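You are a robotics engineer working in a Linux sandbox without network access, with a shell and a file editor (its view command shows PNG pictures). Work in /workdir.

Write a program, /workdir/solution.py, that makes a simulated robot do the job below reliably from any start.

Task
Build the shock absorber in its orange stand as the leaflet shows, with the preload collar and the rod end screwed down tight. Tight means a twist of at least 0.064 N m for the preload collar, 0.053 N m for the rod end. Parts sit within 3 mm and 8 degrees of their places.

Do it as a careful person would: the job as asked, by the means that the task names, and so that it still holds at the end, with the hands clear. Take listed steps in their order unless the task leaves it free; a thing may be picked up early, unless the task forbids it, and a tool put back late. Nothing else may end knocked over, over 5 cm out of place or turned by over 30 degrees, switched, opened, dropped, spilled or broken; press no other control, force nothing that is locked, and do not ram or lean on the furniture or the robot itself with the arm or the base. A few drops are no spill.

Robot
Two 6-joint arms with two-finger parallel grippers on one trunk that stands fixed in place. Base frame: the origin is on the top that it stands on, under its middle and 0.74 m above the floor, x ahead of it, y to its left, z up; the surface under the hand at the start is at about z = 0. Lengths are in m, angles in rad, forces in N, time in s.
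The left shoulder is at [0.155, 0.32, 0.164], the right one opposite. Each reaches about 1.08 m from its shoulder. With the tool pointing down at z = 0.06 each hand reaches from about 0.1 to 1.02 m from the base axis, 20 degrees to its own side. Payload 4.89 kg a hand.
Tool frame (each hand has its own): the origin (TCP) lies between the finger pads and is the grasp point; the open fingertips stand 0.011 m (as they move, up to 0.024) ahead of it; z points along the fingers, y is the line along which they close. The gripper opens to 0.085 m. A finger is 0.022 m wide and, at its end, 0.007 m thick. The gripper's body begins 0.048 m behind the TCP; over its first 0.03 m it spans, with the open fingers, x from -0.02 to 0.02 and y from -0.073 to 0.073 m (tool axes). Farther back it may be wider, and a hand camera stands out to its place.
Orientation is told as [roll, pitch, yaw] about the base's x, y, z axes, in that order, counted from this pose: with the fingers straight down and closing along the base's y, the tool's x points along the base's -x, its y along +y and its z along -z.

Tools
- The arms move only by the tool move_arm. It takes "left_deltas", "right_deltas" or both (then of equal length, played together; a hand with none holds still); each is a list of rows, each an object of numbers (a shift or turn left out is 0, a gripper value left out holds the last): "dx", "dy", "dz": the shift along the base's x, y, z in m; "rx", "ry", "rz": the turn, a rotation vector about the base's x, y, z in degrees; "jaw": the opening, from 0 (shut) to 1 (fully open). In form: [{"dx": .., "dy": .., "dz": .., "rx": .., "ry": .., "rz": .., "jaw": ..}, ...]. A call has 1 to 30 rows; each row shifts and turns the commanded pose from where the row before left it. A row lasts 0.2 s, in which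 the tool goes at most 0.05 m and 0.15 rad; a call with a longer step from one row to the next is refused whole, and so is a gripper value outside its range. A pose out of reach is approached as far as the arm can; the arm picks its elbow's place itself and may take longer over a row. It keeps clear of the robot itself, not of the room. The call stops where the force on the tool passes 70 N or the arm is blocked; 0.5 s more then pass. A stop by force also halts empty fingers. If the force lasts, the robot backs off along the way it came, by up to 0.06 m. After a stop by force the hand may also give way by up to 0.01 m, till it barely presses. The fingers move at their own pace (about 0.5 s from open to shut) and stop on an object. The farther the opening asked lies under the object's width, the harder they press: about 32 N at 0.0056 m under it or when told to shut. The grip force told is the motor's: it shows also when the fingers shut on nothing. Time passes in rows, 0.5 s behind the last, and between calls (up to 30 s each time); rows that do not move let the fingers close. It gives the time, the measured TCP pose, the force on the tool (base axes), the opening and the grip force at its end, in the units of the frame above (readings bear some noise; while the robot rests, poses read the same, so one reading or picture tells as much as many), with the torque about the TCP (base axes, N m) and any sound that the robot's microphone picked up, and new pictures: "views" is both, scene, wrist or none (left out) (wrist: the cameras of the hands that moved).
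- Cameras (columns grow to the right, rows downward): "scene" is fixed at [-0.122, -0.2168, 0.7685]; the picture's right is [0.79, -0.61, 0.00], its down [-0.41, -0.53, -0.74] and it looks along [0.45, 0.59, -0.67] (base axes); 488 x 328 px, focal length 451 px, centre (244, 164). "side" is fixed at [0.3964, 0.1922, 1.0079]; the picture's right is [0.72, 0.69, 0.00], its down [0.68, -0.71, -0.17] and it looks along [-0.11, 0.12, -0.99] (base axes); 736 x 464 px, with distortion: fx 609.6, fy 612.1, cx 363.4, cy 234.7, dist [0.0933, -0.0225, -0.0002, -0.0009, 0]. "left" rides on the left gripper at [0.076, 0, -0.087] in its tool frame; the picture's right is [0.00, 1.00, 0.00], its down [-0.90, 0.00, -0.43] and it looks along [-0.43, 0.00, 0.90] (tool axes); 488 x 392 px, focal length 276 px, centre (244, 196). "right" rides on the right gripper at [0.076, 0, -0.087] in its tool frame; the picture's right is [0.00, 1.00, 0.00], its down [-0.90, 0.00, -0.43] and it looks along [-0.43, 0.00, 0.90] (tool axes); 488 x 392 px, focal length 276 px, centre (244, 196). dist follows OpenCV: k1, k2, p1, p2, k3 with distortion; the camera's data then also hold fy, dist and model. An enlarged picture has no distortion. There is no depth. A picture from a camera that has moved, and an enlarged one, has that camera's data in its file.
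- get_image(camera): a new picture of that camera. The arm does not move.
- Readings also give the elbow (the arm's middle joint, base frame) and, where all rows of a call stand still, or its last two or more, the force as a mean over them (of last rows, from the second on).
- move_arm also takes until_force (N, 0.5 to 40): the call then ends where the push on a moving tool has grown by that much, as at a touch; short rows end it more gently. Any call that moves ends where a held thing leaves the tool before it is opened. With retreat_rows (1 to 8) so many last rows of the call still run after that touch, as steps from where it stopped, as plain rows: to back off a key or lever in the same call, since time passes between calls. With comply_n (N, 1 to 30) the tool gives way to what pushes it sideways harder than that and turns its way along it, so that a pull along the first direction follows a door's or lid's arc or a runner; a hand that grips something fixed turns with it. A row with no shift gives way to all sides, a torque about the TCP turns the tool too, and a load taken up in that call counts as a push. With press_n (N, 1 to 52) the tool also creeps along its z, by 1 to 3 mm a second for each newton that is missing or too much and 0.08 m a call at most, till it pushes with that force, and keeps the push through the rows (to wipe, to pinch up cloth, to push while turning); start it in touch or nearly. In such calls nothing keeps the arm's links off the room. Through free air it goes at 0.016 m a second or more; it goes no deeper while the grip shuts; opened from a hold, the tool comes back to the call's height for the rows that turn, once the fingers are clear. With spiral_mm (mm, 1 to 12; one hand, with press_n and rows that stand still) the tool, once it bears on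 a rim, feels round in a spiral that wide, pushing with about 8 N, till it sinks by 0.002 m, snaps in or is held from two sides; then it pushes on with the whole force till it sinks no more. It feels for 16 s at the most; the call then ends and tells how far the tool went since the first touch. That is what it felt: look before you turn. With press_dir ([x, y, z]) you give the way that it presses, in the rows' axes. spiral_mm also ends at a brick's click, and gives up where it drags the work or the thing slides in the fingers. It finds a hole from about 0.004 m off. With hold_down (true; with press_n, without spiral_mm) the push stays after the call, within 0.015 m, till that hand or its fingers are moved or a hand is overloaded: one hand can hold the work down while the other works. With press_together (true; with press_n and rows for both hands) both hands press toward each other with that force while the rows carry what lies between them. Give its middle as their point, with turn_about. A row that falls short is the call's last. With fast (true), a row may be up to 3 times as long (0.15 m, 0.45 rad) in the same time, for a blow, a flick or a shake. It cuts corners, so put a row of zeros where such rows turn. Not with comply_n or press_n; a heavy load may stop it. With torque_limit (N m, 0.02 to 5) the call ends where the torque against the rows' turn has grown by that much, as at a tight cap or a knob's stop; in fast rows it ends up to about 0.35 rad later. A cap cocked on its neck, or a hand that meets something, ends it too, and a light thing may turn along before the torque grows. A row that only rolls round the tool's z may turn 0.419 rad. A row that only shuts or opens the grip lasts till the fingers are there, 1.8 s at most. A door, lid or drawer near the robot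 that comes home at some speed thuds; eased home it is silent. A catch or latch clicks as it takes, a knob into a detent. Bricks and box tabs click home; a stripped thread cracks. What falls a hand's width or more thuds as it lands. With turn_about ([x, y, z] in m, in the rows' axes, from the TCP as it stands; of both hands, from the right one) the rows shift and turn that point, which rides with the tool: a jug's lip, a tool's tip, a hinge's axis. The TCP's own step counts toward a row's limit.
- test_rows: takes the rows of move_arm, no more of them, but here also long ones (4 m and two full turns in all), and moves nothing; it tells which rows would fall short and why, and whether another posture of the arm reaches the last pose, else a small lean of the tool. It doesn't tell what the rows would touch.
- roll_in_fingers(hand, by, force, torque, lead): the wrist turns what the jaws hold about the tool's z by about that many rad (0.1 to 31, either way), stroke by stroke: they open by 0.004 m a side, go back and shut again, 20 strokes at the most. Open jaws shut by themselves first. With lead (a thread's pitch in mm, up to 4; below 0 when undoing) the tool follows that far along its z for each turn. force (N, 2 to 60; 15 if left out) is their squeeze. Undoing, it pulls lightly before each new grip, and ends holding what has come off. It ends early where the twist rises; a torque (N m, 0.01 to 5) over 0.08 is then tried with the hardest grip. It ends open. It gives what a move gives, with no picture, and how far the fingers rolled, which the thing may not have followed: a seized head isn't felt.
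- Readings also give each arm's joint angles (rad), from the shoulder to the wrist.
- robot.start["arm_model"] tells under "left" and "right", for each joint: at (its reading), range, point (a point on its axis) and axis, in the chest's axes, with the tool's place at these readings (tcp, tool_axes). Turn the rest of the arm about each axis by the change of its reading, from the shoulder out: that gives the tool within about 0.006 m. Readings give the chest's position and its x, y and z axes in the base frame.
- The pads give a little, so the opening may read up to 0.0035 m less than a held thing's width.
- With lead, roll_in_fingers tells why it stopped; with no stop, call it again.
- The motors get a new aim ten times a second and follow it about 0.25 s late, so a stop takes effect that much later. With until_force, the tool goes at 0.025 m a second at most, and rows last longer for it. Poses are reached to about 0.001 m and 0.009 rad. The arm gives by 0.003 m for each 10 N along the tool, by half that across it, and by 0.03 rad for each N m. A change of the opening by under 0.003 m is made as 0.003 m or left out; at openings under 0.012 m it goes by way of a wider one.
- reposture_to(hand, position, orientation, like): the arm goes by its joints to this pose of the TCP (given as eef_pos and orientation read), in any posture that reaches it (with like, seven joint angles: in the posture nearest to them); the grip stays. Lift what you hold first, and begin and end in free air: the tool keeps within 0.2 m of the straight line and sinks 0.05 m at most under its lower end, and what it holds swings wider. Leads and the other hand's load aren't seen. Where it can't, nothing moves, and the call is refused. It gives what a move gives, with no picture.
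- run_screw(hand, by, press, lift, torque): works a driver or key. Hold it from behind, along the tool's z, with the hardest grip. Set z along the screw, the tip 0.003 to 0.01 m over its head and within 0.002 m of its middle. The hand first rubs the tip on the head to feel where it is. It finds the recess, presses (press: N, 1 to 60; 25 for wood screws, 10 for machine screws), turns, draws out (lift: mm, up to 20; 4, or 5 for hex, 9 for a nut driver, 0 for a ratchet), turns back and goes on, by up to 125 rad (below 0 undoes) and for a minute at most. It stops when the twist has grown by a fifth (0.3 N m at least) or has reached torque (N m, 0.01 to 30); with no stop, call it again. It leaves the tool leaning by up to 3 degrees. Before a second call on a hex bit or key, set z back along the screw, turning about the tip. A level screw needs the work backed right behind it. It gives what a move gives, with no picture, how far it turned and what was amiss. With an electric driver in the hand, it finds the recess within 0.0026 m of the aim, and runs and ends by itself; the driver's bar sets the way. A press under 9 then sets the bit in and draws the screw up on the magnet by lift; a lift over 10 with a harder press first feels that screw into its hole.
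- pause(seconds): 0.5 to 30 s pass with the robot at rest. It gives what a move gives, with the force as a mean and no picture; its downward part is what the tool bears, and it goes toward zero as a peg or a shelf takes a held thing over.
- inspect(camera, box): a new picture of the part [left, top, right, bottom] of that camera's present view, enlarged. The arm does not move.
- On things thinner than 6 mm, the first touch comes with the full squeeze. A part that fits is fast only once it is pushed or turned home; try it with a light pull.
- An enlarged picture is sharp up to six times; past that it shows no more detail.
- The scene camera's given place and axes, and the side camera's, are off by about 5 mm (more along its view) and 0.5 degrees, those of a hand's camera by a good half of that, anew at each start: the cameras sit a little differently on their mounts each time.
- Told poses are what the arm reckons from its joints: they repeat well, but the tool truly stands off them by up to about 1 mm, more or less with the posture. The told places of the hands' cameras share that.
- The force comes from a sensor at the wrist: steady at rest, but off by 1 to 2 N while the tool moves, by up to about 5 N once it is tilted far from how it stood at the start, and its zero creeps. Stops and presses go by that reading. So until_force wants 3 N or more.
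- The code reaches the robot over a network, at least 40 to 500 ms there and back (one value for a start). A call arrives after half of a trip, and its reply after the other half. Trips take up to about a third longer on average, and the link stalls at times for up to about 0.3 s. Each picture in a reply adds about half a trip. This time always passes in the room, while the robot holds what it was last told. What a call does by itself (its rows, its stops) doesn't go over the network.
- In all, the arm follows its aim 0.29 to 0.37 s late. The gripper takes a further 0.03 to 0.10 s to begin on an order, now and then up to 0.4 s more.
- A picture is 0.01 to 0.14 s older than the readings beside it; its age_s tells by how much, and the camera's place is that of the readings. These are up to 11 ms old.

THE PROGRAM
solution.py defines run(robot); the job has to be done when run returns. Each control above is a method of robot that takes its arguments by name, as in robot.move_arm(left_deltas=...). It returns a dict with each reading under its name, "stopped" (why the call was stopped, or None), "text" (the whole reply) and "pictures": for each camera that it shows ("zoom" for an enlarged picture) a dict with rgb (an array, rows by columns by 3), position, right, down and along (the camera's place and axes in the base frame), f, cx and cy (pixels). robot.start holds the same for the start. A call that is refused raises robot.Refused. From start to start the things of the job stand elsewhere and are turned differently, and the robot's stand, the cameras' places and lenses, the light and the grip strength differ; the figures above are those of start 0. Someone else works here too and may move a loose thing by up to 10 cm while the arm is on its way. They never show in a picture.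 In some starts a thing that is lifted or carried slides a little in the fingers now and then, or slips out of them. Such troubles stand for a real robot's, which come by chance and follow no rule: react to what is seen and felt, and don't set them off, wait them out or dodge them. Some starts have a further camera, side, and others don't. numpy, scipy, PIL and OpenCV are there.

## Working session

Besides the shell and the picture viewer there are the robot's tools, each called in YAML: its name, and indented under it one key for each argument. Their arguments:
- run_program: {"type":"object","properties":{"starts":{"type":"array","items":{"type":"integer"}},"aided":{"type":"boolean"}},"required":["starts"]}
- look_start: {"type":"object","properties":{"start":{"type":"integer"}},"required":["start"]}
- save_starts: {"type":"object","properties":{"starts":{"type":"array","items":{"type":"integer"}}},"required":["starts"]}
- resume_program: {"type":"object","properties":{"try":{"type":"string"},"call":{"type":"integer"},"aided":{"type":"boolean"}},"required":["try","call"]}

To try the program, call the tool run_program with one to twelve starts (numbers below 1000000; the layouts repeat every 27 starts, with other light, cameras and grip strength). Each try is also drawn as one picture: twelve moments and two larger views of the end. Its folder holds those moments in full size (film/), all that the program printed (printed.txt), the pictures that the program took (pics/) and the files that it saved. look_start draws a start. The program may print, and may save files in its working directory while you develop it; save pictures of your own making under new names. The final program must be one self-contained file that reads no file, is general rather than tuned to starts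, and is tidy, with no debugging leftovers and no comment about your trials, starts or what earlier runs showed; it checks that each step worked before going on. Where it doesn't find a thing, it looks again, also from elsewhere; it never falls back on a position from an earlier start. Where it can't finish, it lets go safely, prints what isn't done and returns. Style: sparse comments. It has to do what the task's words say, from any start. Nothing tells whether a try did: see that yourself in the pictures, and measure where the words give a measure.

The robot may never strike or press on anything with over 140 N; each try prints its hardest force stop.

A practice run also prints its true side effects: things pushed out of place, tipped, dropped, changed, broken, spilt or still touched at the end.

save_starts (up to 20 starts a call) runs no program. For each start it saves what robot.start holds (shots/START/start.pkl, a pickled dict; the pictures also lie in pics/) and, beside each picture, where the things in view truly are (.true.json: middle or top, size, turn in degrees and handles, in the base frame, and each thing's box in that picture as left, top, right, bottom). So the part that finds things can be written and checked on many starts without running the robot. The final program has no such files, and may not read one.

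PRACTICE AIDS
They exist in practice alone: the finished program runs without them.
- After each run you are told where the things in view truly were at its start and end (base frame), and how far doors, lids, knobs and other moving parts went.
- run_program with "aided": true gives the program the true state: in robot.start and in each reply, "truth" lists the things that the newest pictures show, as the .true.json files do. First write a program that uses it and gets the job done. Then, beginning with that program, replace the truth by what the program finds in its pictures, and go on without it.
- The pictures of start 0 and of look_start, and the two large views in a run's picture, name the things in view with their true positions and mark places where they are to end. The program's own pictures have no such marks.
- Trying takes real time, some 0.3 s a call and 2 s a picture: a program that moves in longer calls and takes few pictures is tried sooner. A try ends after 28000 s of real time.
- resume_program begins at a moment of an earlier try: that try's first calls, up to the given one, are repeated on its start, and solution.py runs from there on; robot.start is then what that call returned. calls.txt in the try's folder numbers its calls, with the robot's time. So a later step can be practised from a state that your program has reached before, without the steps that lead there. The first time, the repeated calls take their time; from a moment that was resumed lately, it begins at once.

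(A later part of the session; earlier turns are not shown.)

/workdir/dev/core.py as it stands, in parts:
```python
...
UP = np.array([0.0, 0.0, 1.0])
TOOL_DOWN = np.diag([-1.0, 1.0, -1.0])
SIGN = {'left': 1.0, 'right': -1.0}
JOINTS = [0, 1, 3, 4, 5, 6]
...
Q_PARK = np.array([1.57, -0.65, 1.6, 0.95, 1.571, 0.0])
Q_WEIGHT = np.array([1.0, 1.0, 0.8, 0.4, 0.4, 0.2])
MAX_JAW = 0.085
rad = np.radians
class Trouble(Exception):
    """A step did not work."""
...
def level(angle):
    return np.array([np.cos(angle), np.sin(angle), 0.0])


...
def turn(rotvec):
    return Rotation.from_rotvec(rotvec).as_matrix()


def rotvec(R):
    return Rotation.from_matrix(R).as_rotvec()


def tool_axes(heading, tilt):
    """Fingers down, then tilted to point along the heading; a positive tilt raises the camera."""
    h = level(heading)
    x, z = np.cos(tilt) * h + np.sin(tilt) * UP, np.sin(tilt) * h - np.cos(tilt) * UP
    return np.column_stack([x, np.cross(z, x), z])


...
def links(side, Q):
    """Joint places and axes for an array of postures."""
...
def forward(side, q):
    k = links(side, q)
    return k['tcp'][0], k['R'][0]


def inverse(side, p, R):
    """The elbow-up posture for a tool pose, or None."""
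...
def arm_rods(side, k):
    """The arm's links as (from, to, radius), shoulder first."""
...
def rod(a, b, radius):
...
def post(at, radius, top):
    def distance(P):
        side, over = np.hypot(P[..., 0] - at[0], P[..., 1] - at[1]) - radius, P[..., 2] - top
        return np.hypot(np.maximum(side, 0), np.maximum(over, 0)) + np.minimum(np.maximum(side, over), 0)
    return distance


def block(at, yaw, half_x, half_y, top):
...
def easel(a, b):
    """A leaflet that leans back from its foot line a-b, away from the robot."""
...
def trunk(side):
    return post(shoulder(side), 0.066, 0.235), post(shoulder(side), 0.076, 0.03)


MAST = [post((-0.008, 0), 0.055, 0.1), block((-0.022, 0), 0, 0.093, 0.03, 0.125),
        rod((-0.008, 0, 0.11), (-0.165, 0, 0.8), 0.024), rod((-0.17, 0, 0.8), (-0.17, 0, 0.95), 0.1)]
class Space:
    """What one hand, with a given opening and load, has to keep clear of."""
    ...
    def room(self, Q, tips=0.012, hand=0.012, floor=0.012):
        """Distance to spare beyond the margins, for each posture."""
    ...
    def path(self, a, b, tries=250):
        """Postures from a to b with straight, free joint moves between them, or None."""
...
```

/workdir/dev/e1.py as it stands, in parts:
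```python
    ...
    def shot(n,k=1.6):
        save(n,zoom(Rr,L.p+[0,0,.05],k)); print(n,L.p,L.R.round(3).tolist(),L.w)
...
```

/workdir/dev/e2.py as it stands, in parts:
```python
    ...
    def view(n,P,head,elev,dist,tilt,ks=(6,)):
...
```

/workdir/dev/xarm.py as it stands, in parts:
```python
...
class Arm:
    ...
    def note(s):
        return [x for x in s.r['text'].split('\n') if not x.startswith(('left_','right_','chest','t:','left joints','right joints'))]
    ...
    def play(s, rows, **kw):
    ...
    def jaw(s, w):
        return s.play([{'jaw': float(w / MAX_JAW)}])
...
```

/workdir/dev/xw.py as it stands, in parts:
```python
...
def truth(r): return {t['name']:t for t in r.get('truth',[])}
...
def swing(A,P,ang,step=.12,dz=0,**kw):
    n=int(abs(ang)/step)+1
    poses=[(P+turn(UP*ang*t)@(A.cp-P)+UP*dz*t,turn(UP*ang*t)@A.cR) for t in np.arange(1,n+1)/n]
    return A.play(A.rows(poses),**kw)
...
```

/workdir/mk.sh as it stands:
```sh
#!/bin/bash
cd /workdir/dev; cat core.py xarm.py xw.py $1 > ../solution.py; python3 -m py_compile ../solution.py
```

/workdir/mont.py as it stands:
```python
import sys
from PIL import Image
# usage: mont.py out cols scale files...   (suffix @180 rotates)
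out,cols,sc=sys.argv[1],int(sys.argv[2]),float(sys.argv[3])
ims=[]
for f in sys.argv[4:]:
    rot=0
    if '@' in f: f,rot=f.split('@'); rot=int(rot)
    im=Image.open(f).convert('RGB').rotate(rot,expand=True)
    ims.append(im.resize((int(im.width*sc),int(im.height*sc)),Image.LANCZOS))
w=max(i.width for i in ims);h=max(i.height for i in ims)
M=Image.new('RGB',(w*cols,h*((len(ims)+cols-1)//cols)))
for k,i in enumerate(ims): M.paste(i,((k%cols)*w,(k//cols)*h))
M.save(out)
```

run_program:
  starts: [18]
  aided: true

```text
start 18: the program crashed; ended at 18 s after 10 calls; force stops 0; side effects: none; picture: runs/023_start18/film.png
truly, at the start (base frame, m): short spring middle [0.194, 0.008, 0.009], turned 167.0 degrees; spring coupler middle [0.198, -0.14, 0.007], turned -76.0 degrees; bump stop middle [0.33, 0.047, 0.007], turned -139.0 degrees; long spring middle [0.451, -0.238, 0.023], turned -110.0 degrees; spring seat middle [0.335, -0.404, 0.006], turned -38.0 degrees; preload collar middle [0.281, -0.256, 0.006], turned 68.0 degrees; rod end middle [0.393, -0.149, 0.005], turned 29.0 degrees; shock body middle [0.3, -0.13, 0.075], turned -90.0 degrees; leaflet middle [0.618, 0.044, 0.133], turned -93.0 degrees; gearbox cover middle [0.375, -0.578, 0.016], turned -87.0 degrees; peg stand middle [0.36, -0.32, 0.009], turned -90.0 degrees; skate bearing middle [0.276, -0.538, 0.017], turned -90.0 degrees; leaflet middle [0.619, -0.82, 0.133], turned -90.0 degrees
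truly, at the end (base frame, m): short spring middle [0.194, 0.008, 0.009], turned 167.0 degrees; spring coupler middle [0.198, -0.14, 0.007], turned -76.0 degrees; bump stop middle [0.33, 0.047, 0.007], turned -139.0 degrees; long spring middle [0.451, -0.238, 0.023], turned -110.0 degrees; spring seat middle [0.335, -0.404, 0.006], turned -38.0 degrees; preload collar middle [0.281, -0.256, 0.006], turned 68.0 degrees; rod end middle [0.436, -0.195, 0.005], turned 62.0 degrees; shock body middle [0.3, -0.13, 0.075], turned -90.0 degrees; peg stand middle [0.36, -0.32, 0.009], turned -90.0 degrees; leaflet middle [0.618, 0.044, 0.133], turned -93.0 degrees; skate bearing middle [0.276, -0.538, 0.017], turned -90.0 degrees; skate bearing middle [0.234, -0.538, 0.017], turned -90.0 degrees
[ 0.393  -0.149  -0.0085]
grip   at [ 0.3865 -0.1372  0.0057] cmd 0.0052 h 119 F [-0.6  0.3 -0.1] Mz -0.02 w 0.01 | ([0.394, -0.149, 0.005], 27.0, 93, [-0.001, 0.011]) body ([0.3, -0.13, 0.075], -90.0, 0) 
STOP t 17.7 p [ 0.3914 -0.1449  0.0766] F [-0.4 -0.1 -0.8] M [ 0.05  0.   -0.03] w 0.0 g 16.6 stopped in row 3 (left hand): the held thing left the tool; the commanded pose is now the measured one ['stopped in row 3 (left hand): the held thing left the tool; the commanded pose is now the measured one']
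Traceback (most recent call last):
  File "solution.py", line 442, in run
    L.line(L.cp+[0,0,.05]); assert L.w>.005
                                   ^^^^^^^^
AssertionError
```

run_program:
  starts: [18]
  aided: true

```text
start 18: the program ran to its end; ended at 152 s after 85 calls; force stops 0; side effects: shock end is still touched; picture: runs/024_start18/film.png
truly, at the start (base frame, m): short spring middle [0.194, 0.008, 0.009], turned 167.0 degrees; spring coupler middle [0.198, -0.14, 0.007], turned -76.0 degrees; bump stop middle [0.33, 0.047, 0.007], turned -139.0 degrees; long spring middle [0.451, -0.238, 0.023], turned -110.0 degrees; spring seat middle [0.335, -0.404, 0.006], turned -38.0 degrees; preload collar middle [0.281, -0.256, 0.006], turned 68.0 degrees; rod end middle [0.393, -0.149, 0.005], turned 29.0 degrees; shock body middle [0.3, -0.13, 0.075], turned -90.0 degrees; leaflet middle [0.618, 0.044, 0.133], turned -93.0 degrees; gearbox cover middle [0.375, -0.578, 0.016], turned -87.0 degrees; peg stand middle [0.36, -0.32, 0.009], turned -90.0 degrees; skate bearing middle [0.276, -0.538, 0.017], turned -90.0 degrees; leaflet middle [0.619, -0.82, 0.133], turned -90.0 degrees
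truly, at the end (base frame, m): short spring middle [0.194, 0.008, 0.009], turned 167.0 degrees; spring coupler middle [0.198, -0.14, 0.007], turned -76.0 degrees; bump stop middle [0.33, 0.047, 0.007], turned -139.0 degrees; long spring middle [0.451, -0.238, 0.023], turned -110.0 degrees; spring seat middle [0.335, -0.404, 0.006], turned -38.0 degrees; preload collar middle [0.281, -0.256, 0.006], turned 68.0 degrees; rod end middle [0.3, -0.13, 0.141], turned -82.0 degrees; shock body middle [0.3, -0.13, 0.075], turned -95.0 degrees; peg stand middle [0.36, -0.32, 0.009], turned -90.0 degrees; leaflet middle [0.618, 0.044, 0.133], turned -93.0 degrees; skate bearing middle [0.276, -0.538, 0.017], turned -90.0 degrees; skate bearing middle [0.234, -0.538, 0.017], turned -90.0 degrees
[ 0.393  -0.149  -0.0085]
grip   at [ 0.3864 -0.1371  0.005 ] cmd 0.0050 h 119 F [-0.7 -0.1  0.1] Mz -0.08 w 0.01 | ([0.394, -0.149, 0.005], 27.0, 93, [-0.002, 0.012]) body ([0.3, -0.13, 0.075], -90.0, 0) 
over   at [ 0.3    -0.1296  0.1403] cmd 0.1399 h 0 F [-0.9 -1.6 -1.7] Mz -0.25 w 0.01 | ([0.302, -0.129, 0.154], -77.0, 2, [0.14, 0.168]) body ([0.3, -0.13, 0.075], -90.0, 0) 
0.134  at [ 0.3005 -0.1303  0.1341] cmd 0.1339 h 0 F [-1.1 -1.4 -2.1] Mz -0.24 w 0.01 | ([0.3, -0.13, 0.148], -77.0, 2, [0.134, 0.162]) body ([0.3, -0.13, 0.075], -90.0, 0) 
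0.120! at [ 0.3004 -0.13    0.1314] cmd 0.1314 h 0 F [-0.5 -0.6 -1.6] Mz -0.15 w 0.0096 | ([0.3, -0.13, 0.145], -77.0, 0, [0.132, 0.159]) body ([0.3, -0.13, 0.075], -90.0, 0) 
away   at [ 0.3443 -0.1302  0.1549] cmd 0.1551 h 0 F [-1.3 -0.8 -2.4] Mz -0.19 w 0.02 | ([0.3, -0.13, 0.145], -77.0, 0, [0.132, 0.159]) body ([0.3, -0.13, 0.075], -90.0, 0) 
0 M 0.01 0.0 w 0.0067 90.0 [0.131, 0.158] -92.0 
3 M 0.0 -0.01 w 0.0067 -90.0 [0.13, 0.157] -92.0 
9 M 0.0 -0.01 w 0.0067 -90.0 [0.128, 0.155] -92.0 
(11, 0) M 0.01 0.0 w 0.0067 60.0 [0.128, 0.155] -92.0 
(11, 1) M -0.01 0.0 w 0.0067 30.0 [0.128, 0.155] -92.0 
(11, 2) M 0.01 -0.01 w 0.0067 0.0 [0.128, 0.155] -93.0 
(11, 3) M -0.01 -0.01 w 0.0067 -30.0 [0.128, 0.155] -92.0 
(11, 4) M 0.02 0.01 w 0.0067 -60.0 [0.128, 0.155] -93.0 
(11, 5) M 0.3 0.29 w 0.0085 -82.0 [0.128, 0.155] -95.0
```

```bash
cd /workdir; cat > dev/e18.py <<'EOF'
def run(robot):
    L,Rr=Arm(robot,'left'),Arm(robot,'right')
    name='rod end'
    def r2(tag):
        m=L.M[2]; L.play([{}]*2,views='wrist'); t=truth(L.r); c=t[name]; b=t.get('shock body'); s=t.get('spring seat')
        print(tag,'M',m,L.M[2],'w',L.w,'g',L.g,c['yaw'],c['foot_top_z'],b and b['yaw'],s and (s['yaw'],s['foot_top_z']),L.note() or '')
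    for k in range(3):
        L.jaw(.022)
        swing(L,S,rad(180),step=.4)
        L.jaw(0)
        for i in range(18):
            swing(L,S,rad(-10),step=.1,dz=-.00035/18); r2((k,i))
            if L.w>.009: return
EOF
./mk.sh e18.py; grep -n "" runs/014_start18/printed.txt | cut -c1-150 | tail -32; sed -n '170,217p' runs/014_start18/calls.txt | tr '\n' ';'
```

```text
43:up     at [ 0.3003 -0.1299  0.1502] cmd 0.1500 h -130 F [ 1.   0.1 -1.5] Mz -0.09 w 0.0381 | ([0.3, -0.13, 0.07], -96.0, 0, [0.064, 0.077]) body ([
44:bump stop
45:bump stop seen [0.33   0.047  0.0005] 0 t 275.2
46:grip   at [ 0.3298  0.0471 -0.    ] cmd 0.0003 h -130 F [ 1.2 -0.3 -1.1] Mz -0.33 w 0.0115 | ([0.33, 0.047, 0.007], -139.0, 1, [0.001, 0.014]) body
47:over   at [ 0.3001 -0.1296  0.1399] cmd 0.1400 h -130 F [ 0.6  0.  -1.6] Mz -0.07 w 0.0115 | ([0.3, -0.13, 0.147], -140.0, 0, [0.141, 0.154]) body 
48:0.130  at [ 0.3001 -0.1296  0.1303] cmd 0.1300 h -130 F [ 1.  -0.3 -1.7] Mz -0.11 w 0.0129 | ([0.3, -0.13, 0.138], -141.0, 0, [0.131, 0.144]) body 
49:0.120  at [ 0.3003 -0.1297  0.1197] cmd 0.1200 h -130 F [ 1.1 -0.8 -0.9] Mz -0.14 w 0.0129 | ([0.3, -0.13, 0.127], -141.0, 0, [0.121, 0.134]) body 
50:0.100  at [ 0.3004 -0.1299  0.1   ] cmd 0.1000 h -130 F [ 1.1 -0.  -1. ] Mz -0.09 w 0.0129 | ([0.301, -0.13, 0.107], -141.0, 0, [0.101, 0.114]) bod
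51:0.085! at [ 0.3004 -0.13    0.0913] cmd 0.0913 h -130 F [ 0.6  0.1 -0.8] Mz -0.08 w 0.0129 | ([0.301, -0.13, 0.099], -141.0, 0, [0.092, 0.105]) bod
52:open   at [ 0.3004 -0.13    0.0913] cmd 0.0913 h -130 F [ 0.7 -0.  -1.1] Mz -0.08 w 0.0233 | ([0.301, -0.13, 0.099], -141.0, 0, [0.092, 0.105]) bod
53:up     at [ 0.2991 -0.1296  0.1502] cmd 0.1500 h -130 F [ 0.7 -0.8 -0.9] Mz -0.12 w 0.0233 | ([0.301, -0.13, 0.099], -141.0, 0, [0.092, 0.105]) bod
54:long spring
55:long spring seen [ 0.451 -0.238  0.   ] 0 t 311.0
56:grip   at [ 0.4509 -0.238   0.    ] cmd -0.0005 h -130 F [ 1.1 -0.8 -1. ] Mz -0.15 w 0.0192 | ([0.392, -0.241, 0.023], -102.0, 0, [0.0, 0.046]) bod
57:over   at [ 0.2998 -0.1298  0.1405] cmd 0.1400 h -130 F [ 1.2 -1.  -0.4] Mz -0.17 w 0.0192 | ([0.392, -0.241, 0.023], -102.0, 0, [0.0, 0.046]) body
58:long spring seen [ 0.392 -0.241  0.   ] 0 t 326.9
59:grip   at [ 0.3919 -0.241  -0.0002] cmd -0.0001 h -130 F [ 0.4 -0.8 -0.7] Mz -0.15 w 0.0266 | ([0.392, -0.241, 0.023], -102.0, 0, [0.0, 0.046]) bod
60:over   at [ 0.2999 -0.1299  0.1406] cmd 0.1400 h -130 F [ 0.8 -0.7 -0.9] Mz -0.15 w 0.0266 | ([0.3, -0.13, 0.164], -102.0, 0, [0.141, 0.187]) body 
61:0.110  at [ 0.3004 -0.1298  0.1105] cmd 0.1100 h -130 F [ 0.8 -0.4 -1.5] Mz -0.11 w 0.0266 | ([0.3, -0.13, 0.134], -102.0, 0, [0.111, 0.157]) body 
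62:0.080  at [ 0.3001 -0.1295  0.0802] cmd 0.0800 h -130 F [ 0.6 -0.  -1.4] Mz -0.07 w 0.0266 | ([0.3, -0.13, 0.103], -102.0, 0, [0.08, 0.126]) body (
63:0.060! at [ 0.2998 -0.1301  0.0732] cmd 0.0732 h -130 F [ 0.6 -0.4 -0.4] Mz -0.09 w 0.0266 | ([0.299, -0.13, 0.096], -102.0, 0, [0.073, 0.119]) bod
64:open   at [ 0.2998 -0.1301  0.0732] cmd 0.0732 h -130 F [ 0.4 -0.6 -1.3] Mz -0.07 w 0.0366 | ([0.299, -0.13, 0.096], -102.0, 0, [0.073, 0.119]) bod
65:up     at [ 0.2996 -0.1299  0.1494] cmd 0.1500 h -130 F [ 1.2 -1.4 -1.1] Mz -0.25 w 0.0366 | ([0.299, -0.13, 0.096], -102.0, 0, [0.073, 0.119]) bod
66:spring seat
67:spring seat seen [ 0.335 -0.404  0.   ] 0 t 362.6
68:grip   at [ 0.335  -0.4039  0.    ] cmd 0.0001 h -130 F [ 1.1 -0.6 -0.7] Mz 0.12 w 0.0285 | ([0.335, -0.404, 0.006], -38.0, 0, [0.0, 0.012]) body (
69:over   at [ 0.3    -0.1296  0.1397] cmd 0.1400 h -130 F [ 0.8 -0.7 -0.8] Mz -0.12 w 0.0285 | ([0.3, -0.129, 0.146], -38.0, 0, [0.14, 0.152]) body (
70:0.130  at [ 0.3    -0.1295  0.1294] cmd 0.1300 h -130 F [ 0.9 -1.  -0.8] Mz -0.14 w 0.0285 | ([0.3, -0.129, 0.136], -38.0, 0, [0.129, 0.142]) body 
71:0.120  at [ 0.3    -0.1298  0.1201] cmd 0.1200 h -130 F [ 1.3 -1.  -1. ] Mz -0.15 w 0.0285 | ([0.3, -0.129, 0.126], -38.0, 0, [0.12, 0.132]) body (
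72:0.105! at [ 0.3001 -0.1299  0.1155] cmd 0.1155 h -130 F [ 0.8 -1.  -0.3] Mz -0.15 w 0.0285 | ([0.3, -0.13, 0.122], -38.0, 0, [0.115, 0.128]) body (
73:open   at [ 0.3001 -0.1299  0.1155] cmd 0.1155 h -130 F [ 0.8 -0.9 -0.7] Mz -0.13 w 0.0385 | ([0.3, -0.13, 0.122], -38.0, 0, [0.116, 0.128]) body (
74:up     at [ 0.2997 -0.1301  0.1499] cmd 0.1500 h -130 F [ 1.  -0.3 -1.2] Mz -0.14 w 0.0385 | ([0.3, -0.13, 0.122], -38.0, 0, [0.116, 0.128]) body (
170 324.2 s move_arm;171 326.0 s move_arm;172 326.9 s move_arm;173 328.2 s move_arm;174 329.6 s move_arm;175 330.7 s move_arm;176 332.4 s move_arm;177 333.6 s move_arm;178 335.9 s move_arm;179 337.4 s move_arm;180 338.2 s move_arm;181 339.5 s move_arm;182 340.4 s move_arm;183 344.3 s move_arm;184 345.6 s move_arm;185 349.5 s move_arm;186 350.8 s move_arm;187 352.6 s move_arm;188 353.9 s move_arm;189 354.0 s inspect;190 355.2 s move_arm;191 356.5 s move_arm;192 357.9 s move_arm;193 359.2 s move_arm;194 359.3 s inspect;195 361.8 s move_arm;196 362.6 s move_arm;197 363.9 s move_arm;198 365.2 s move_arm;199 366.3 s move_arm;200 367.9 s move_arm;201 369.2 s move_arm;202 371.5 s move_arm;203 373.8 s move_arm;204 374.7 s move_arm;205 375.9 s move_arm;206 376.8 s move_arm;207 378.8 s move_arm;208 380.0 s move_arm;209 381.9 s move_arm;210 383.2 s move_arm;211 384.8 s move_arm;212 386.1 s move_arm;213 386.1 s inspect;214 387.3 s move_arm;215 388.6 s move_arm;216 389.7 s move_arm;217 391.0 s move_arm;
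```

resume_program:
  try: "021_start18"
  call: 341
  aided: true

```text
start 18: the program ran to its end; ended at 618 s after 29 calls; force stops 0; side effects: shock end is still touched; picture: runs/025_start18/film.png
truly, at the start (base frame, m): short spring middle [0.194, 0.008, 0.009], turned 167.0 degrees; spring coupler middle [0.198, -0.14, 0.007], turned -76.0 degrees; bump stop middle [0.33, 0.047, 0.007], turned -139.0 degrees; long spring middle [0.451, -0.238, 0.023], turned -110.0 degrees; spring seat middle [0.335, -0.404, 0.006], turned -38.0 degrees; preload collar middle [0.281, -0.256, 0.006], turned 68.0 degrees; rod end middle [0.393, -0.149, 0.005], turned 29.0 degrees; shock body middle [0.3, -0.13, 0.075], turned -90.0 degrees; leaflet middle [0.618, 0.044, 0.133], turned -93.0 degrees; gearbox cover middle [0.375, -0.578, 0.016], turned -87.0 degrees; peg stand middle [0.36, -0.32, 0.009], turned -90.0 degrees; skate bearing middle [0.276, -0.538, 0.017], turned -90.0 degrees; leaflet middle [0.619, -0.82, 0.133], turned -90.0 degrees
truly, at the end (base frame, m): short spring middle [0.3, -0.13, 0.058], turned 162.0 degrees; spring coupler middle [0.3, -0.13, 0.07], turned -105.0 degrees; bump stop middle [0.3, -0.13, 0.099], turned -145.0 degrees; long spring middle [0.301, -0.13, 0.096], turned -113.0 degrees; spring seat middle [0.3, -0.13, 0.121], turned -52.0 degrees; preload collar middle [0.3, -0.13, 0.046], turned 59.0 degrees; rod end middle [0.3, -0.13, 0.141], turned 11.0 degrees; shock body middle [0.3, -0.13, 0.075], turned -94.0 degrees; peg stand middle [0.36, -0.32, 0.009], turned -90.0 degrees; leaflet middle [0.618, 0.044, 0.133], turned -93.0 degrees; skate bearing middle [0.276, -0.538, 0.017],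 turned -90.0 degrees; skate bearing middle [0.234, -0.538, 0.017], turned -90.0 degrees
STOP t 589.1 p [ 0.3006 -0.1297  0.1698] F [0.5 0.5 0.3] M [-0.06  0.09  0.  ] w 0.0218 g 0.0  ['left hand out of reach, approached as far as the arm can: row 2 (row 2: joint 6 at its end (1 is at the shoulder); short by 0.001 m and 0.227 rad)']
(0, 0) M -0.15 -0.15 w 0.0089 g 21.7 101.0 [0.127, 0.154] -86.0 (-39.0, [0.115, 0.128]) 
(0, 1) M -0.01 0.0 w 0.0067 g 21.8 102.0 [0.127, 0.154] -88.0 (-40.0, [0.115, 0.128]) 
(0, 2) M 0.2 0.11 w 0.007 g 21.8 94.0 [0.127, 0.154] -94.0 (-46.0, [0.115, 0.128]) 
(0, 3) M 0.21 0.13 w 0.007 g 21.9 84.0 [0.127, 0.154] -94.0 (-47.0, [0.115, 0.128]) 
(0, 4) M 0.25 0.15 w 0.007 g 22.3 74.0 [0.127, 0.154] -94.0 (-47.0, [0.115, 0.128]) 
(0, 5) M 0.25 0.16 w 0.007 g 22.3 64.0 [0.127, 0.154] -94.0 (-48.0, [0.115, 0.128]) 
(0, 6) M 0.28 0.17 w 0.007 g 22.2 54.0 [0.127, 0.154] -94.0 (-49.0, [0.115, 0.128]) 
(0, 7) M 0.28 0.17 w 0.007 g 22.0 45.0 [0.127, 0.154] -94.0 (-49.0, [0.115, 0.128]) 
(0, 8) M 0.3 0.19 w 0.007 g 21.7 35.0 [0.127, 0.154] -94.0 (-50.0, [0.115, 0.127]) 
(0, 9) M 0.32 0.21 w 0.007 g 21.8 25.0 [0.127, 0.154] -94.0 (-51.0, [0.115, 0.128]) 
(0, 10) M 0.32 0.21 w 0.007 g 21.5 15.0 [0.127, 0.154] -94.0 (-51.0, [0.115, 0.127]) 
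(0, 11) M 0.28 0.19 w 0.0089 g 21.3 13.0 [0.127, 0.154] -94.0 (-52.0, [0.115, 0.127]) 
(0, 12) M 0.28 0.19 w 0.0104 g 21.1 11.0 [0.127, 0.154] -94.0 (-52.0, [0.115, 0.127])
```

```bash
cd /workdir; ls runs/013_start18/*.png | xargs -n1 basename | tr '\n' ' '; R=runs/013_start18; R2=runs/014_start18; python3 mont.py m.png 4 0.75 $R/collarp_low.png $R/collarp_over.png $R/springs_over.png $R/couplers_over.png $R/stopb_low.png $R/stopb_held.png $R2/collarp_done.png $R2/couplers_done.png $R2/stopb_done.png $R2/springl_done.png $R2/seats_end.png $R2/seats_done.png; python3 - <<'EOF'
import pickle
for s in range(27):
    d=pickle.load(open(f'shots/{s}/start.pkl','rb'))
    print(s,d['left_eef_pos'],d['right_eef_pos'],d['left_joint angles'],d['right_joint angles'],d['pictures']['left']['f'])
EOF
```

```text
collarp_done.png collarp_held.png collarp_low.png collarp_over.png couplers_done.png couplers_end.png couplers_held.png couplers_low.png couplers_over.png film.png seats_done.png seats_end.png seats_held.png seats_low.png seats_over.png springl_done.png springl_end.png springl_held.png springl_low.png springl_over.png springs_done.png springs_end.png springs_held.png springs_low.png springs_over.png stopb_done.png stopb_end.png stopb_held.png stopb_low.png stopb_over.png 0 [0.4322, 0.5884, 0.2948] [0.3829, 0.0641, 0.3296] [-0.759, -0.248, 0.0, 1.918, 1.67, 1.571, -0.759] [0.75, 0.176, 0.0, 1.422, 1.599, 1.571, 0.75] 276.0
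1 [0.4668, 0.5078, 0.365] [0.3848, 0.0532, 0.2961] [-0.541, -0.23, 0.0, 1.726, 1.496, 1.571, -0.541] [0.733, 0.162, 0.0, 1.525, 1.688, 1.571, 0.733] 276.0
2 [0.5537, -0.0894, 0.29] [0.4515, -0.5789, 0.2998] [0.611, 0.503, 0.0, 1.08, 1.583, 1.571, 0.611] [-0.709, -0.213, 0.0, 1.88, 1.669, 1.569, -0.709] 276.0
3 [0.2787, 0.7595, 0.3755] [0.467, 0.0871, 0.3318] [-1.335, -0.258, 0.0, 1.719, 1.461, 1.573, -1.337] [0.688, 0.347, 0.0, 1.197, 1.545, 1.571, 0.688] 276.0
4 [0.5599, 0.0338, 0.3402] [0.5752, -0.4531, 0.3921] [0.443, 0.3, 0.0, 1.241, 1.539, 1.571, 0.443] [-0.326, 0.021, 0.0, 1.433, 1.456, 1.571, -0.326] 276.0
5 [0.1696, 0.6831, 0.2981] [0.3839, 0.0577, 0.363] [2.456, -1.592, 0.0, 1.78, 0.187, 1.571, 2.454] [0.74, 0.164, 0.0, 1.351, 1.517, 1.571, 0.74] 276.0
6 [0.4292, 0.5147, 0.298] [0.4658, 0.0904, 0.3219] [-0.611, -0.321, 0.0, 1.962, 1.641, 1.571, -0.609] [0.693, 0.351, 0.0, 1.216, 1.569, 1.571, 0.693] 276.0
7 [0.5069, 0.3702, 0.2944] [0.5391, -0.1553, 0.3421] [-0.192, -0.141, 0.0, 1.834, 1.693, 1.571, -0.192] [0.257, 0.091, 0.0, 1.487, 1.578, 1.569, 0.257] 276.0
8 [0.3801, 0.4878, 0.3512] [0.4666, 0.0854, 0.322] [-0.63, -0.464, 0.0, 1.909, 1.445, 1.571, -0.63] [0.686, 0.344, 0.0, 1.229, 1.571, 1.571, 0.684] 276.0
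9 [0.3011, 0.7739, 0.2863] [0.3843, 0.0556, 0.3238] [-1.292, -0.194, 0.0, 1.899, 1.707, 1.569, -1.292] [0.737, 0.162, 0.0, 1.454, 1.616, 1.571, 0.738] 276.0
10 [0.4208, 0.5345, 0.3201] [0.3871, 0.031, 0.3803] [-0.668, -0.332, 0.0, 1.911, 1.58, 1.571, -0.668] [0.7, 0.119, 0.0, 1.358, 1.477, 1.569, 0.7] 276.0
11 [0.2973, 0.7709, 0.3802] [0.4737, 0.0368, 0.2886] [-1.299, -0.209, 0.0, 1.67, 1.463, 1.571, -1.299] [0.616, 0.265, 0.0, 1.417, 1.684, 1.571, 0.616] 276.0
12 [0.2989, 0.7727, 0.3448] [0.5593, 0.0428, 0.3023] [-1.295, -0.208, 0.0, 1.761, 1.553, 1.571, -1.295] [0.55, 0.426, 0.0, 1.162, 1.588, 1.571, 0.55] 276.0
13 [0.4293, 0.6596, 0.3001] [0.3819, 0.0687, 0.2912] [-0.885, -0.168, 0.0, 1.843, 1.676, 1.571, -0.885] [0.757, 0.19, 0.0, 1.503, 1.695, 1.569, 0.756] 276.0
14 [0.4748, -0.0009, 0.2914] [0.3601, -0.4733, 0.3767] [0.564, 0.204, 0.0, 1.485, 1.691, 1.571, 0.564] [-0.632, -0.517, 0.0, 1.869, 1.354, 1.571, -0.628] 276.0
15 [0.4191, 0.4777, 0.304] [0.385, 0.051, 0.3835] [-0.536, -0.37, 0.0, 1.977, 1.607, 1.571, -0.536] [0.73, 0.157, 0.0, 1.307, 1.464, 1.571, 0.73] 276.0
16 [0.3867, 0.4516, 0.3625] [0.3825, 0.0669, 0.388] [-0.517, -0.457, 0.0, 1.876, 1.419, 1.571, -0.517] [0.754, 0.187, 0.0, 1.26, 1.449, 1.569, 0.754] 276.0
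17 [0.4118, 0.44, 0.3924] [0.3884, 0.0092, 0.378] [-0.447, -0.382, 0.0, 1.758, 1.375, 1.571, -0.447] [0.668, 0.077, 0.0, 1.412, 1.491, 1.573, 0.668] 276.0
18 [0.3873, -0.0219, 0.3786] [0.5195, -0.4819, 0.3625] [0.686, 0.101, 0.0, 1.384, 1.484, 1.569, 0.684] [-0.428, -0.112, 0.0, 1.637, 1.525, 1.571, -0.428] 276.0
19 [0.4805, 0.6348, 0.3908] [0.3818, 0.0699, 0.3962] [-0.759, -0.087, 0.0, 1.541, 1.457, 1.573, -0.761] [0.759, 0.195, 0.0, 1.229, 1.426, 1.571, 0.759] 276.0
20 [0.466, 0.6571, 0.3367] [0.3887, 0.015, 0.3628] [-0.817, -0.098, 0.0, 1.689, 1.592, 1.571, -0.817] [0.675, 0.086, 0.0, 1.442, 1.529, 1.571, 0.675] 276.0
21 [0.5604, 0.0271, 0.3048] [0.4417, -0.5521, 0.3568] [0.454, 0.312, 0.0, 1.314, 1.627, 1.571, 0.454] [-0.672, -0.264, 0.0, 1.773, 1.511, 1.571, -0.672] 276.0
22 [0.6499, 0.4751, 0.2982] [0.4745, -0.0212, 0.3571] [-0.321, 0.208, 0.0, 1.464, 1.67, 1.573, -0.319] [0.531, 0.161, 0.0, 1.37, 1.531, 1.571, 0.531] 276.0
23 [0.3221, 0.7763, 0.3442] [0.3886, -0.0109, 0.3599] [-1.244, -0.166, 0.0, 1.73, 1.564, 1.571, -1.243] [0.635, 0.037, 0.0, 1.501, 1.538, 1.571, 0.637] 276.0
24 [0.4396, 0.5841, 0.3869] [0.475, 0.0152, 0.2959] [-0.738, -0.232, 0.0, 1.672, 1.442, 1.569, -0.74] [0.585, 0.229, 0.0, 1.445, 1.676, 1.571, 0.585] 276.0
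25 [0.4986, 0.5494, 0.3641] [0.3857, 0.048, 0.3025] [-0.585, -0.127, 0.0, 1.646, 1.518, 1.571, -0.585] [0.726, 0.15, 0.0, 1.522, 1.674, 1.571, 0.726] 276.0
26 [0.1729, 0.8133, 0.3472] [0.4722, 0.0449, 0.3894] [-1.625, -0.25, 0.0, 1.787, 1.538, 1.571, -1.621] [0.628, 0.284, 0.0, 1.134, 1.419, 1.571, 0.628] 276.0
```

View /workdir/m.png

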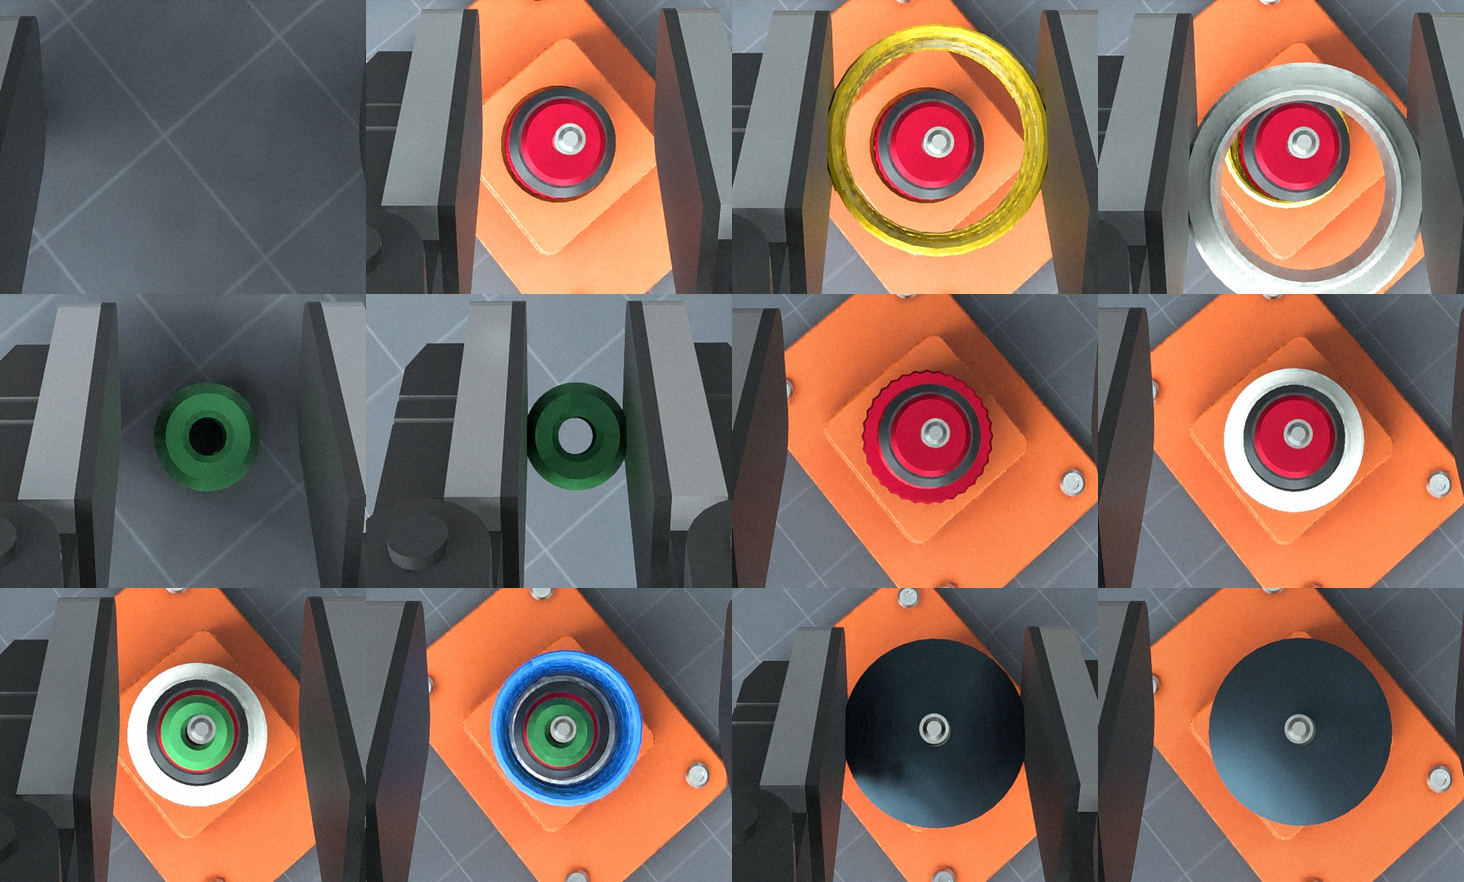

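```bash
cd /workdir; R=runs/005_start18; python3 mont.py m.png 4 0.75 $R/bump_s_6.png $R/collar_s_6.png $R/coupler_s_6.png $R/long_s_5.png $R/short_s_6.png $R/rodend_s.png $R/peg_s_5.png $R/stand_a_1.8.png runs/017_start18/v0.png runs/017_start18/v1.png runs/015_start18/re_a.png runs/015_start18/re_f.png; ls runs/016_start18/*.png runs/009_start18/*.png; cat dev/meas.py | head -40
```

```text
runs/009_start18/a_95.png
runs/009_start18/a_end.png
runs/009_start18/a_held.png
runs/009_start18/a_low.png
runs/009_start18/a_over.png
runs/009_start18/film.png
runs/016_start18/film.png
runs/016_start18/r_away.png
runs/016_start18/r_away2.png
runs/016_start18/r_held.png
runs/016_start18/r_low.png
runs/016_start18/r_on.png
runs/016_start18/r_open.png
runs/016_start18/r_over.png
import sys; sys.path.insert(0,'/workdir/dev')
from kin0 import *
import pickle
def rect(c,O,u,v,ur,vr,ppm):
    U,V=np.meshgrid(np.arange(ur[0],ur[1],1/ppm),np.arange(vr[1],vr[0],-1/ppm))
    px=project(c,np.array(O)+U[...,None]*1e-3*np.array(u)+V[...,None]*1e-3*np.array(v)).astype(np.float32)-.5
    im=cv2.remap(c['rgb'],px[...,0],px[...,1],cv2.INTER_CUBIC)
    return im
def ticks(im,ur,vr,ppm):
    im=im.copy()
    for z in range(int(vr[0]),int(vr[1])+1):
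        y=int(round((vr[1]-z)*ppm)); cv2.line(im,(0,y),(25 if z%5==0 else 10,y),(255,255,0),1)
        if z%5==0: cv2.putText(im,str(z),(27,y+4),0,.45,(255,255,0),1)
    for x in range(int(ur[0]),int(ur[1])+1):
        X=int(round((x-ur[0])*ppm)); cv2.line(im,(X,0),(X,20 if x%5==0 else 8),(255,255,0),1)
    return im
if __name__=='__main__':
    D='runs/005_start18/'
    ld=lambda n:pickle.load(open(D+n+'.pkl','rb'))
    ims=[]
    for n,vr in (('stand_z30',(15,55)),('stand_z90',(70,110)),('stand_z125',(102,142))):
        ims.append(ticks(rect(ld(n),(.3,-.13,0),(-1,0,0),(0,0,1),(-22,22),vr,12),(-22,22),vr,12))
    row2=[]
    for n,O,h in (('bump_s_6',(.33,.047,0),90),('coupler_s_6',(.198,-.14,0),100),('peg_s_5',(.36,-.32,0),20)):
        h=np.radians(h)
        row2.append(ticks(rect(ld(n),O,(-np.sin(h),np.cos(h),0),(0,0,1),(-22,22),(-12,28),12),(-22,22),(-12,28),12))
    Image.fromarray(np.vstack([np.hstack(ims),np.hstack(row2)])).save('m.png')
```

View /workdir/m.png

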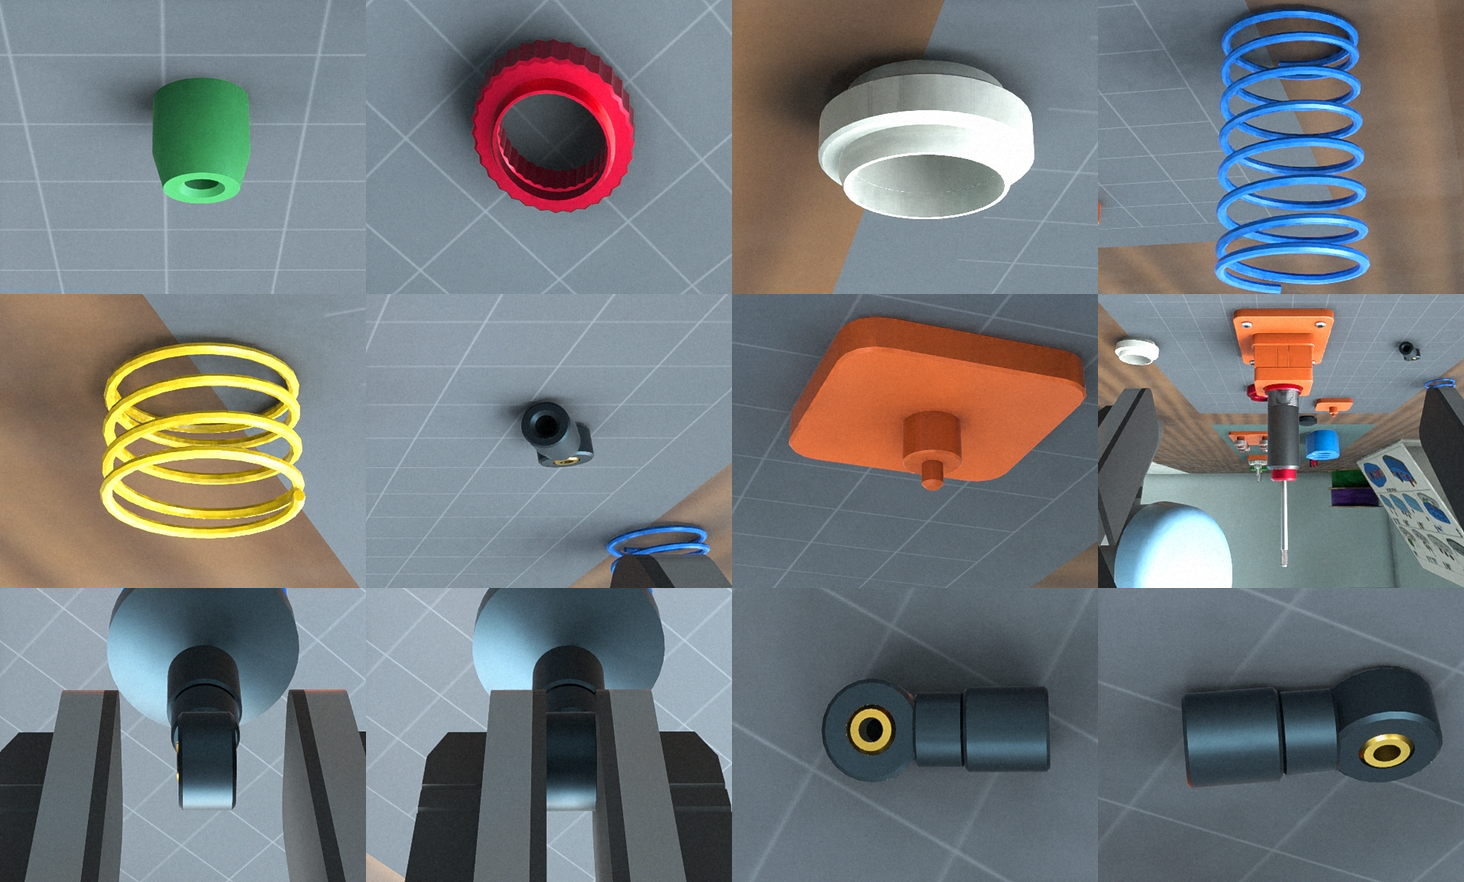

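```bash
cd /workdir; cat > dev/pic.py <<'EOF'


# ---------------------------------------------------------------- pictures

class Picture:
    """A hand camera's picture; lens is the shift and turn of the camera from its told place."""

    def __init__(self, shot, lens):
        self.shot, self.rgb = shot, np.ascontiguousarray(shot['rgb'])
        self.f, self.centre = shot['f'], np.array([shot['cx'], shot['cy']]) - 0.5
        self.correct(lens)

    def correct(self, lens):
        told = np.column_stack([self.shot[k] for k in ('right', 'down', 'along')])
        self.eye, self.axes = self.shot['position'] + told @ lens[:3], told @ turn(lens[3:])

    def project(self, P):
        d = (P - self.eye) @ self.axes
        return self.centre + self.f * d[..., :2] / np.maximum(d[..., 2:], 0.01)

    def scale(self, P):
        """Pixels to the metre at P."""
        return self.f / np.maximum((P - self.eye) @ self.axes[:, 2], 0.01)

    def on_plane(self, pixels, z):
        d = (pixels - self.centre) / self.f @ self.axes[:, :2].T + self.axes[:, 2]
        return self.eye + d * (z - self.eye[2]) / np.minimum(d[..., 2:], -0.05)
EOF
cat > dev/arm.py <<'EOF'


# ---------------------------------------------------------------- arms

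CAMERA_AT = np.array([0.076, 0.0, -0.087])


class Dropped(Trouble):
    """The hand does not hold the part."""


class Arm:
    """One arm: its latest readings, its moves and its camera."""

    def __init__(self, robot, side):
        self.robot, self.side = robot, side
        self.view, self.lens = robot.start['pictures'][side], np.zeros(6)
        self.take(robot.start)
        self.aim_p, self.aim_R, self.jaw = self.p, self.R, self.width
        self.mount = self.R.T @ np.column_stack([self.view[k] for k in ('right', 'down', 'along')])

    def take(self, reply):
        def read(name):
            return np.array(reply[f'{self.side}_{name}'])
        self.p, self.q = read('eef_pos'), read('joint angles')[JOINTS]
        self.R = Rotation.from_euler('xyz', read('orientation')).as_matrix() @ TOOL_DOWN
        self.force, self.moment = read('contact_force'), read('moment')
        self.width, self.squeeze = float(read('grip_width')), float(read('grasp_force'))

    def play(self, poses, jaw=None, **options):
        """Moves through the poses. True if a touch or a twist that was asked for ended the move."""
        for first in range(0, len(poses), 30):
            rows = []
            for p, R in poses[first:first + 30]:
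                shift = np.round(p - self.aim_p, 4)
                spin = np.round(np.degrees(rotvec(R @ self.aim_R.T)), 2)
                rows.append(dict(zip(('dx', 'dy', 'dz', 'rx', 'ry', 'rz'), map(float, np.r_[shift, spin]))))
                self.aim_p, self.aim_R = self.aim_p + shift, turn(rad(spin)) @ self.aim_R
            if jaw is not None:
                self.jaw, rows[0]['jaw'] = jaw, float(np.clip(jaw / MAX_JAW, 0, 1))
            reply = self.robot.move_arm(**{self.side + '_deltas': rows}, **options)
            self.take(reply)
            why = reply['stopped'] or 'out of reach' in reply['text'] and 'out of reach'
            if why:
                self.aim_p, self.aim_R = self.p, self.R
                if 'left the tool' in why:
                    raise Dropped('it slipped out of the fingers')
                if options and reply['stopped']:
                    return True
                raise Trouble(f'the {self.side} arm was stopped: {why}')
        return False

    def rest(self, rows=2):
        self.play([(self.aim_p, self.aim_R)] * rows)

    def grip(self, jaw):
        self.play([(self.aim_p, self.aim_R)], jaw)

    def line(self, p, R=None, step=0.02, still=0, **options):
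        R = self.aim_R if R is None else R
        spin = rotvec(R @ self.aim_R.T)
        n = int(max(np.linalg.norm(p - self.aim_p) / step, np.linalg.norm(spin) / 0.12)) + 1
        poses = [(self.aim_p + (p - self.aim_p) * t, turn(spin * t) @ self.aim_R) for t in np.arange(1, n + 1) / n]
        return self.play(poses + poses[-1:] * still, **options)

    def follow(self, way, last, jaw=None):
        """Runs straight joint moves through the postures, ending at rest in the pose last."""
        poses = []
        for a, b in zip(way, way[1:]):
            k = links(self.side, np.linspace(a, b, 41))
            shift = np.linalg.norm(np.diff(k['tcp'], axis=0), axis=1).max()
            spin = np.linalg.norm(rotvec(k['R'][1:] @ k['R'][:-1].transpose(0, 2, 1)), axis=1).max()
            k = links(self.side, np.linspace(a, b, int(40 * max(shift / 0.04, spin / 0.125)) + 2)[1:])
            poses += zip(k['tcp'], k['R'])
        self.play(poses + [last] * 2, jaw)

    def look(self, target=None, span=None):
        """The whole view, or one enlarged to show span metres round the target."""
        if target is None:
            return Picture(self.robot.get_image(camera=self.side)['pictures'][self.side], self.lens)
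        axes = dict(zip(('right', 'down', 'along'), (self.R @ self.mount).T))
        whole = Picture({**self.view, **axes, 'position': self.p + self.R @ CAMERA_AT}, self.lens)
        size = np.array(whole.rgb.shape[1::-1], float)
        half = size / 2 * np.clip(span * whole.scale(target) / size[1], 1 / 6, 1)
        middle = np.clip(whole.project(target), half, size - half)
        box = [float(x) for x in np.r_[middle - half, middle + half]]
        return Picture(self.robot.inspect(camera=self.side, box=box)['pictures']['zoom'], self.lens)

    def solids(self):
        k = links(self.side, self.q)
        hand = rod(k['tcp'][0], k['tcp'][0] - 0.2 * k['R'][0][:, 2], 0.09)
        return [rod(a[0], b[0], r) for a, b, r in arm_rods(self.side, k)] + [hand, *trunk(self.side)]
EOF
cat > dev/c1.py <<'EOF'
import pickle,time
from PIL import Image
np.set_printoptions(precision=4, suppress=True, linewidth=200)
class Rec:
    def __init__(s,robot): s.r=robot; s.start=robot.start; s.Refused=robot.Refused; s.truth={}; s.note(robot.start)
    def note(s,r):
        for t in r.get('truth') or []:
            n=t['name']
            if n=='leaflet' and abs(t['yaw']+90)<.1 and t['centre'][0] in(0.619,0.569) and t['centre'][1]<-0.3: n='leaflet2'
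            s.truth[n]=t
        return r
    def __getattr__(s,k): return lambda **kw: s.note(getattr(s.r,k)(**kw))
SZ={'short spring':(.0135,.018),'long spring':(.0135,.046),'preload collar':(.015,.0125),'spring coupler':(.014,.013),'bump stop':(.0065,.013),'spring seat':(.014,.012),'rod end':(.013,.012)}
def view_pose(target, heading, tilt, sight, distance):
    R = tool_axes(heading, tilt)
    return target - R @ (CAMERA_AT + distance * np.array([-np.sin(sight), 0, np.cos(sight)])), R
def run(robot):
    robot=Rec(robot); arms={s:Arm(robot,s) for s in SIGN}; data=[]
    solids=[block((1.3,0),0,1,3,.27),block((1.7,0),0,1,3,3)]
    def space(a): return Space(a.side,a.jaw,solids,arms['left' if a.side=='right' else 'right'].solids()+MAST)
    def park(a):
        way=space(a).path(a.q,Q_PARK,60)
        if way: a.follow(way,forward(a.side,Q_PARK))
        else: print('no park',a.side)
    def visit(a,poses,near=True):
        sp=space(a); c=[(inverse(a.side,*P),P) for P in poses]; c=[x for x in c if x[0] is not None]
        if near: c.sort(key=lambda x:np.abs((x[0]-a.q)*Q_WEIGHT).sum())
        for q,P in c:
            if sp.room(q)[0]>0:
                way=sp.path(a.q,q,40)
                if way: a.follow(way,P); return True
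        print('no view'); return False
    def keep(tag,a,p): data.append(dict(tag=tag,shot=p.shot,q={s:arms[s].q for s in SIGN},side=a.side,p=a.p,R=a.R,jaw=a.jaw,truth=dict(robot.truth)))
    park(arms['left']); a=arms['right']; s=rad(12.8)
    visit(a,[view_pose(np.array([.28,.1,0]),h,s,s,.55) for h in rad([180,0,160,-160])],False); keep('over',a,a.look())
    S=np.array(robot.truth['shock body']['centre'])*[1,1,0]; keep('stand0',a,a.look(S,.16))
    solids=[block(S+[1.09,0,0],0,1,3,.27),block(S+[1.4,0,0],0,1,3,3),post(S,.05,.14)]
    if S[1]<0: park(a); a=arms['left']
    for dx,dy in((.1,-.17),(-.08,-.17),(-.08,.17),(.1,.17)):
        if visit(a,[view_pose(S+[dx,dy,0],h,s,s,.45) for h in rad([180,0,160,-160,140,-140,20,-20])],False): keep('survey',a,a.look())
    T=robot.truth; L=T['leaflet']; y=rad(L['yaw']); c=np.array(L['centre'])*[1,1,0]-.0965*level(y+np.pi/2)
    solids=[easel(c-.21*level(y),c+.21*level(y)),block(S+[1.4,0,0],0,1,3,3),post(S,.03,.14),block(S+[1.15,-1.45,0],0,1,1,.27),block(S,0,2,2,.046)]
    H=rad(np.arange(0,360,15)); t=rad(38.6)
    if visit(a,[view_pose(S+.135*UP,h,t,t,.155) for h in H]):
        keep('stand',a,a.look(S+.09*UP,.1)); keep('tip',a,a.look(S+.135*UP,.03))
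    for n in SZ:
        if n not in T: print('unseen',n); continue
        P=np.array(T[n]['centre'])
        if visit(a,[view_pose(P,h,0,rad(35),.26) for h in H]+[view_pose(P,h,rad(35),0,.26) for h in H]): keep('oblique '+n,a,a.look(P,.07))
        P=np.array(T[n]['centre'])
        if visit(a,[view_pose(P,h,t,t,.2) for h in H]): keep('hover '+n,a,a.look(P,.05))
    pickle.dump(data,open('data.pkl','wb'))
    print('cpu',time.process_time())
EOF
cat > mk.sh <<'EOF'
#!/bin/bash
cd /workdir/dev; cat core.py "$@" > ../solution.py; python3 -m py_compile ../solution.py
EOF
./mk.sh pic.py arm.py c1.py
```

```text
(no output)
```

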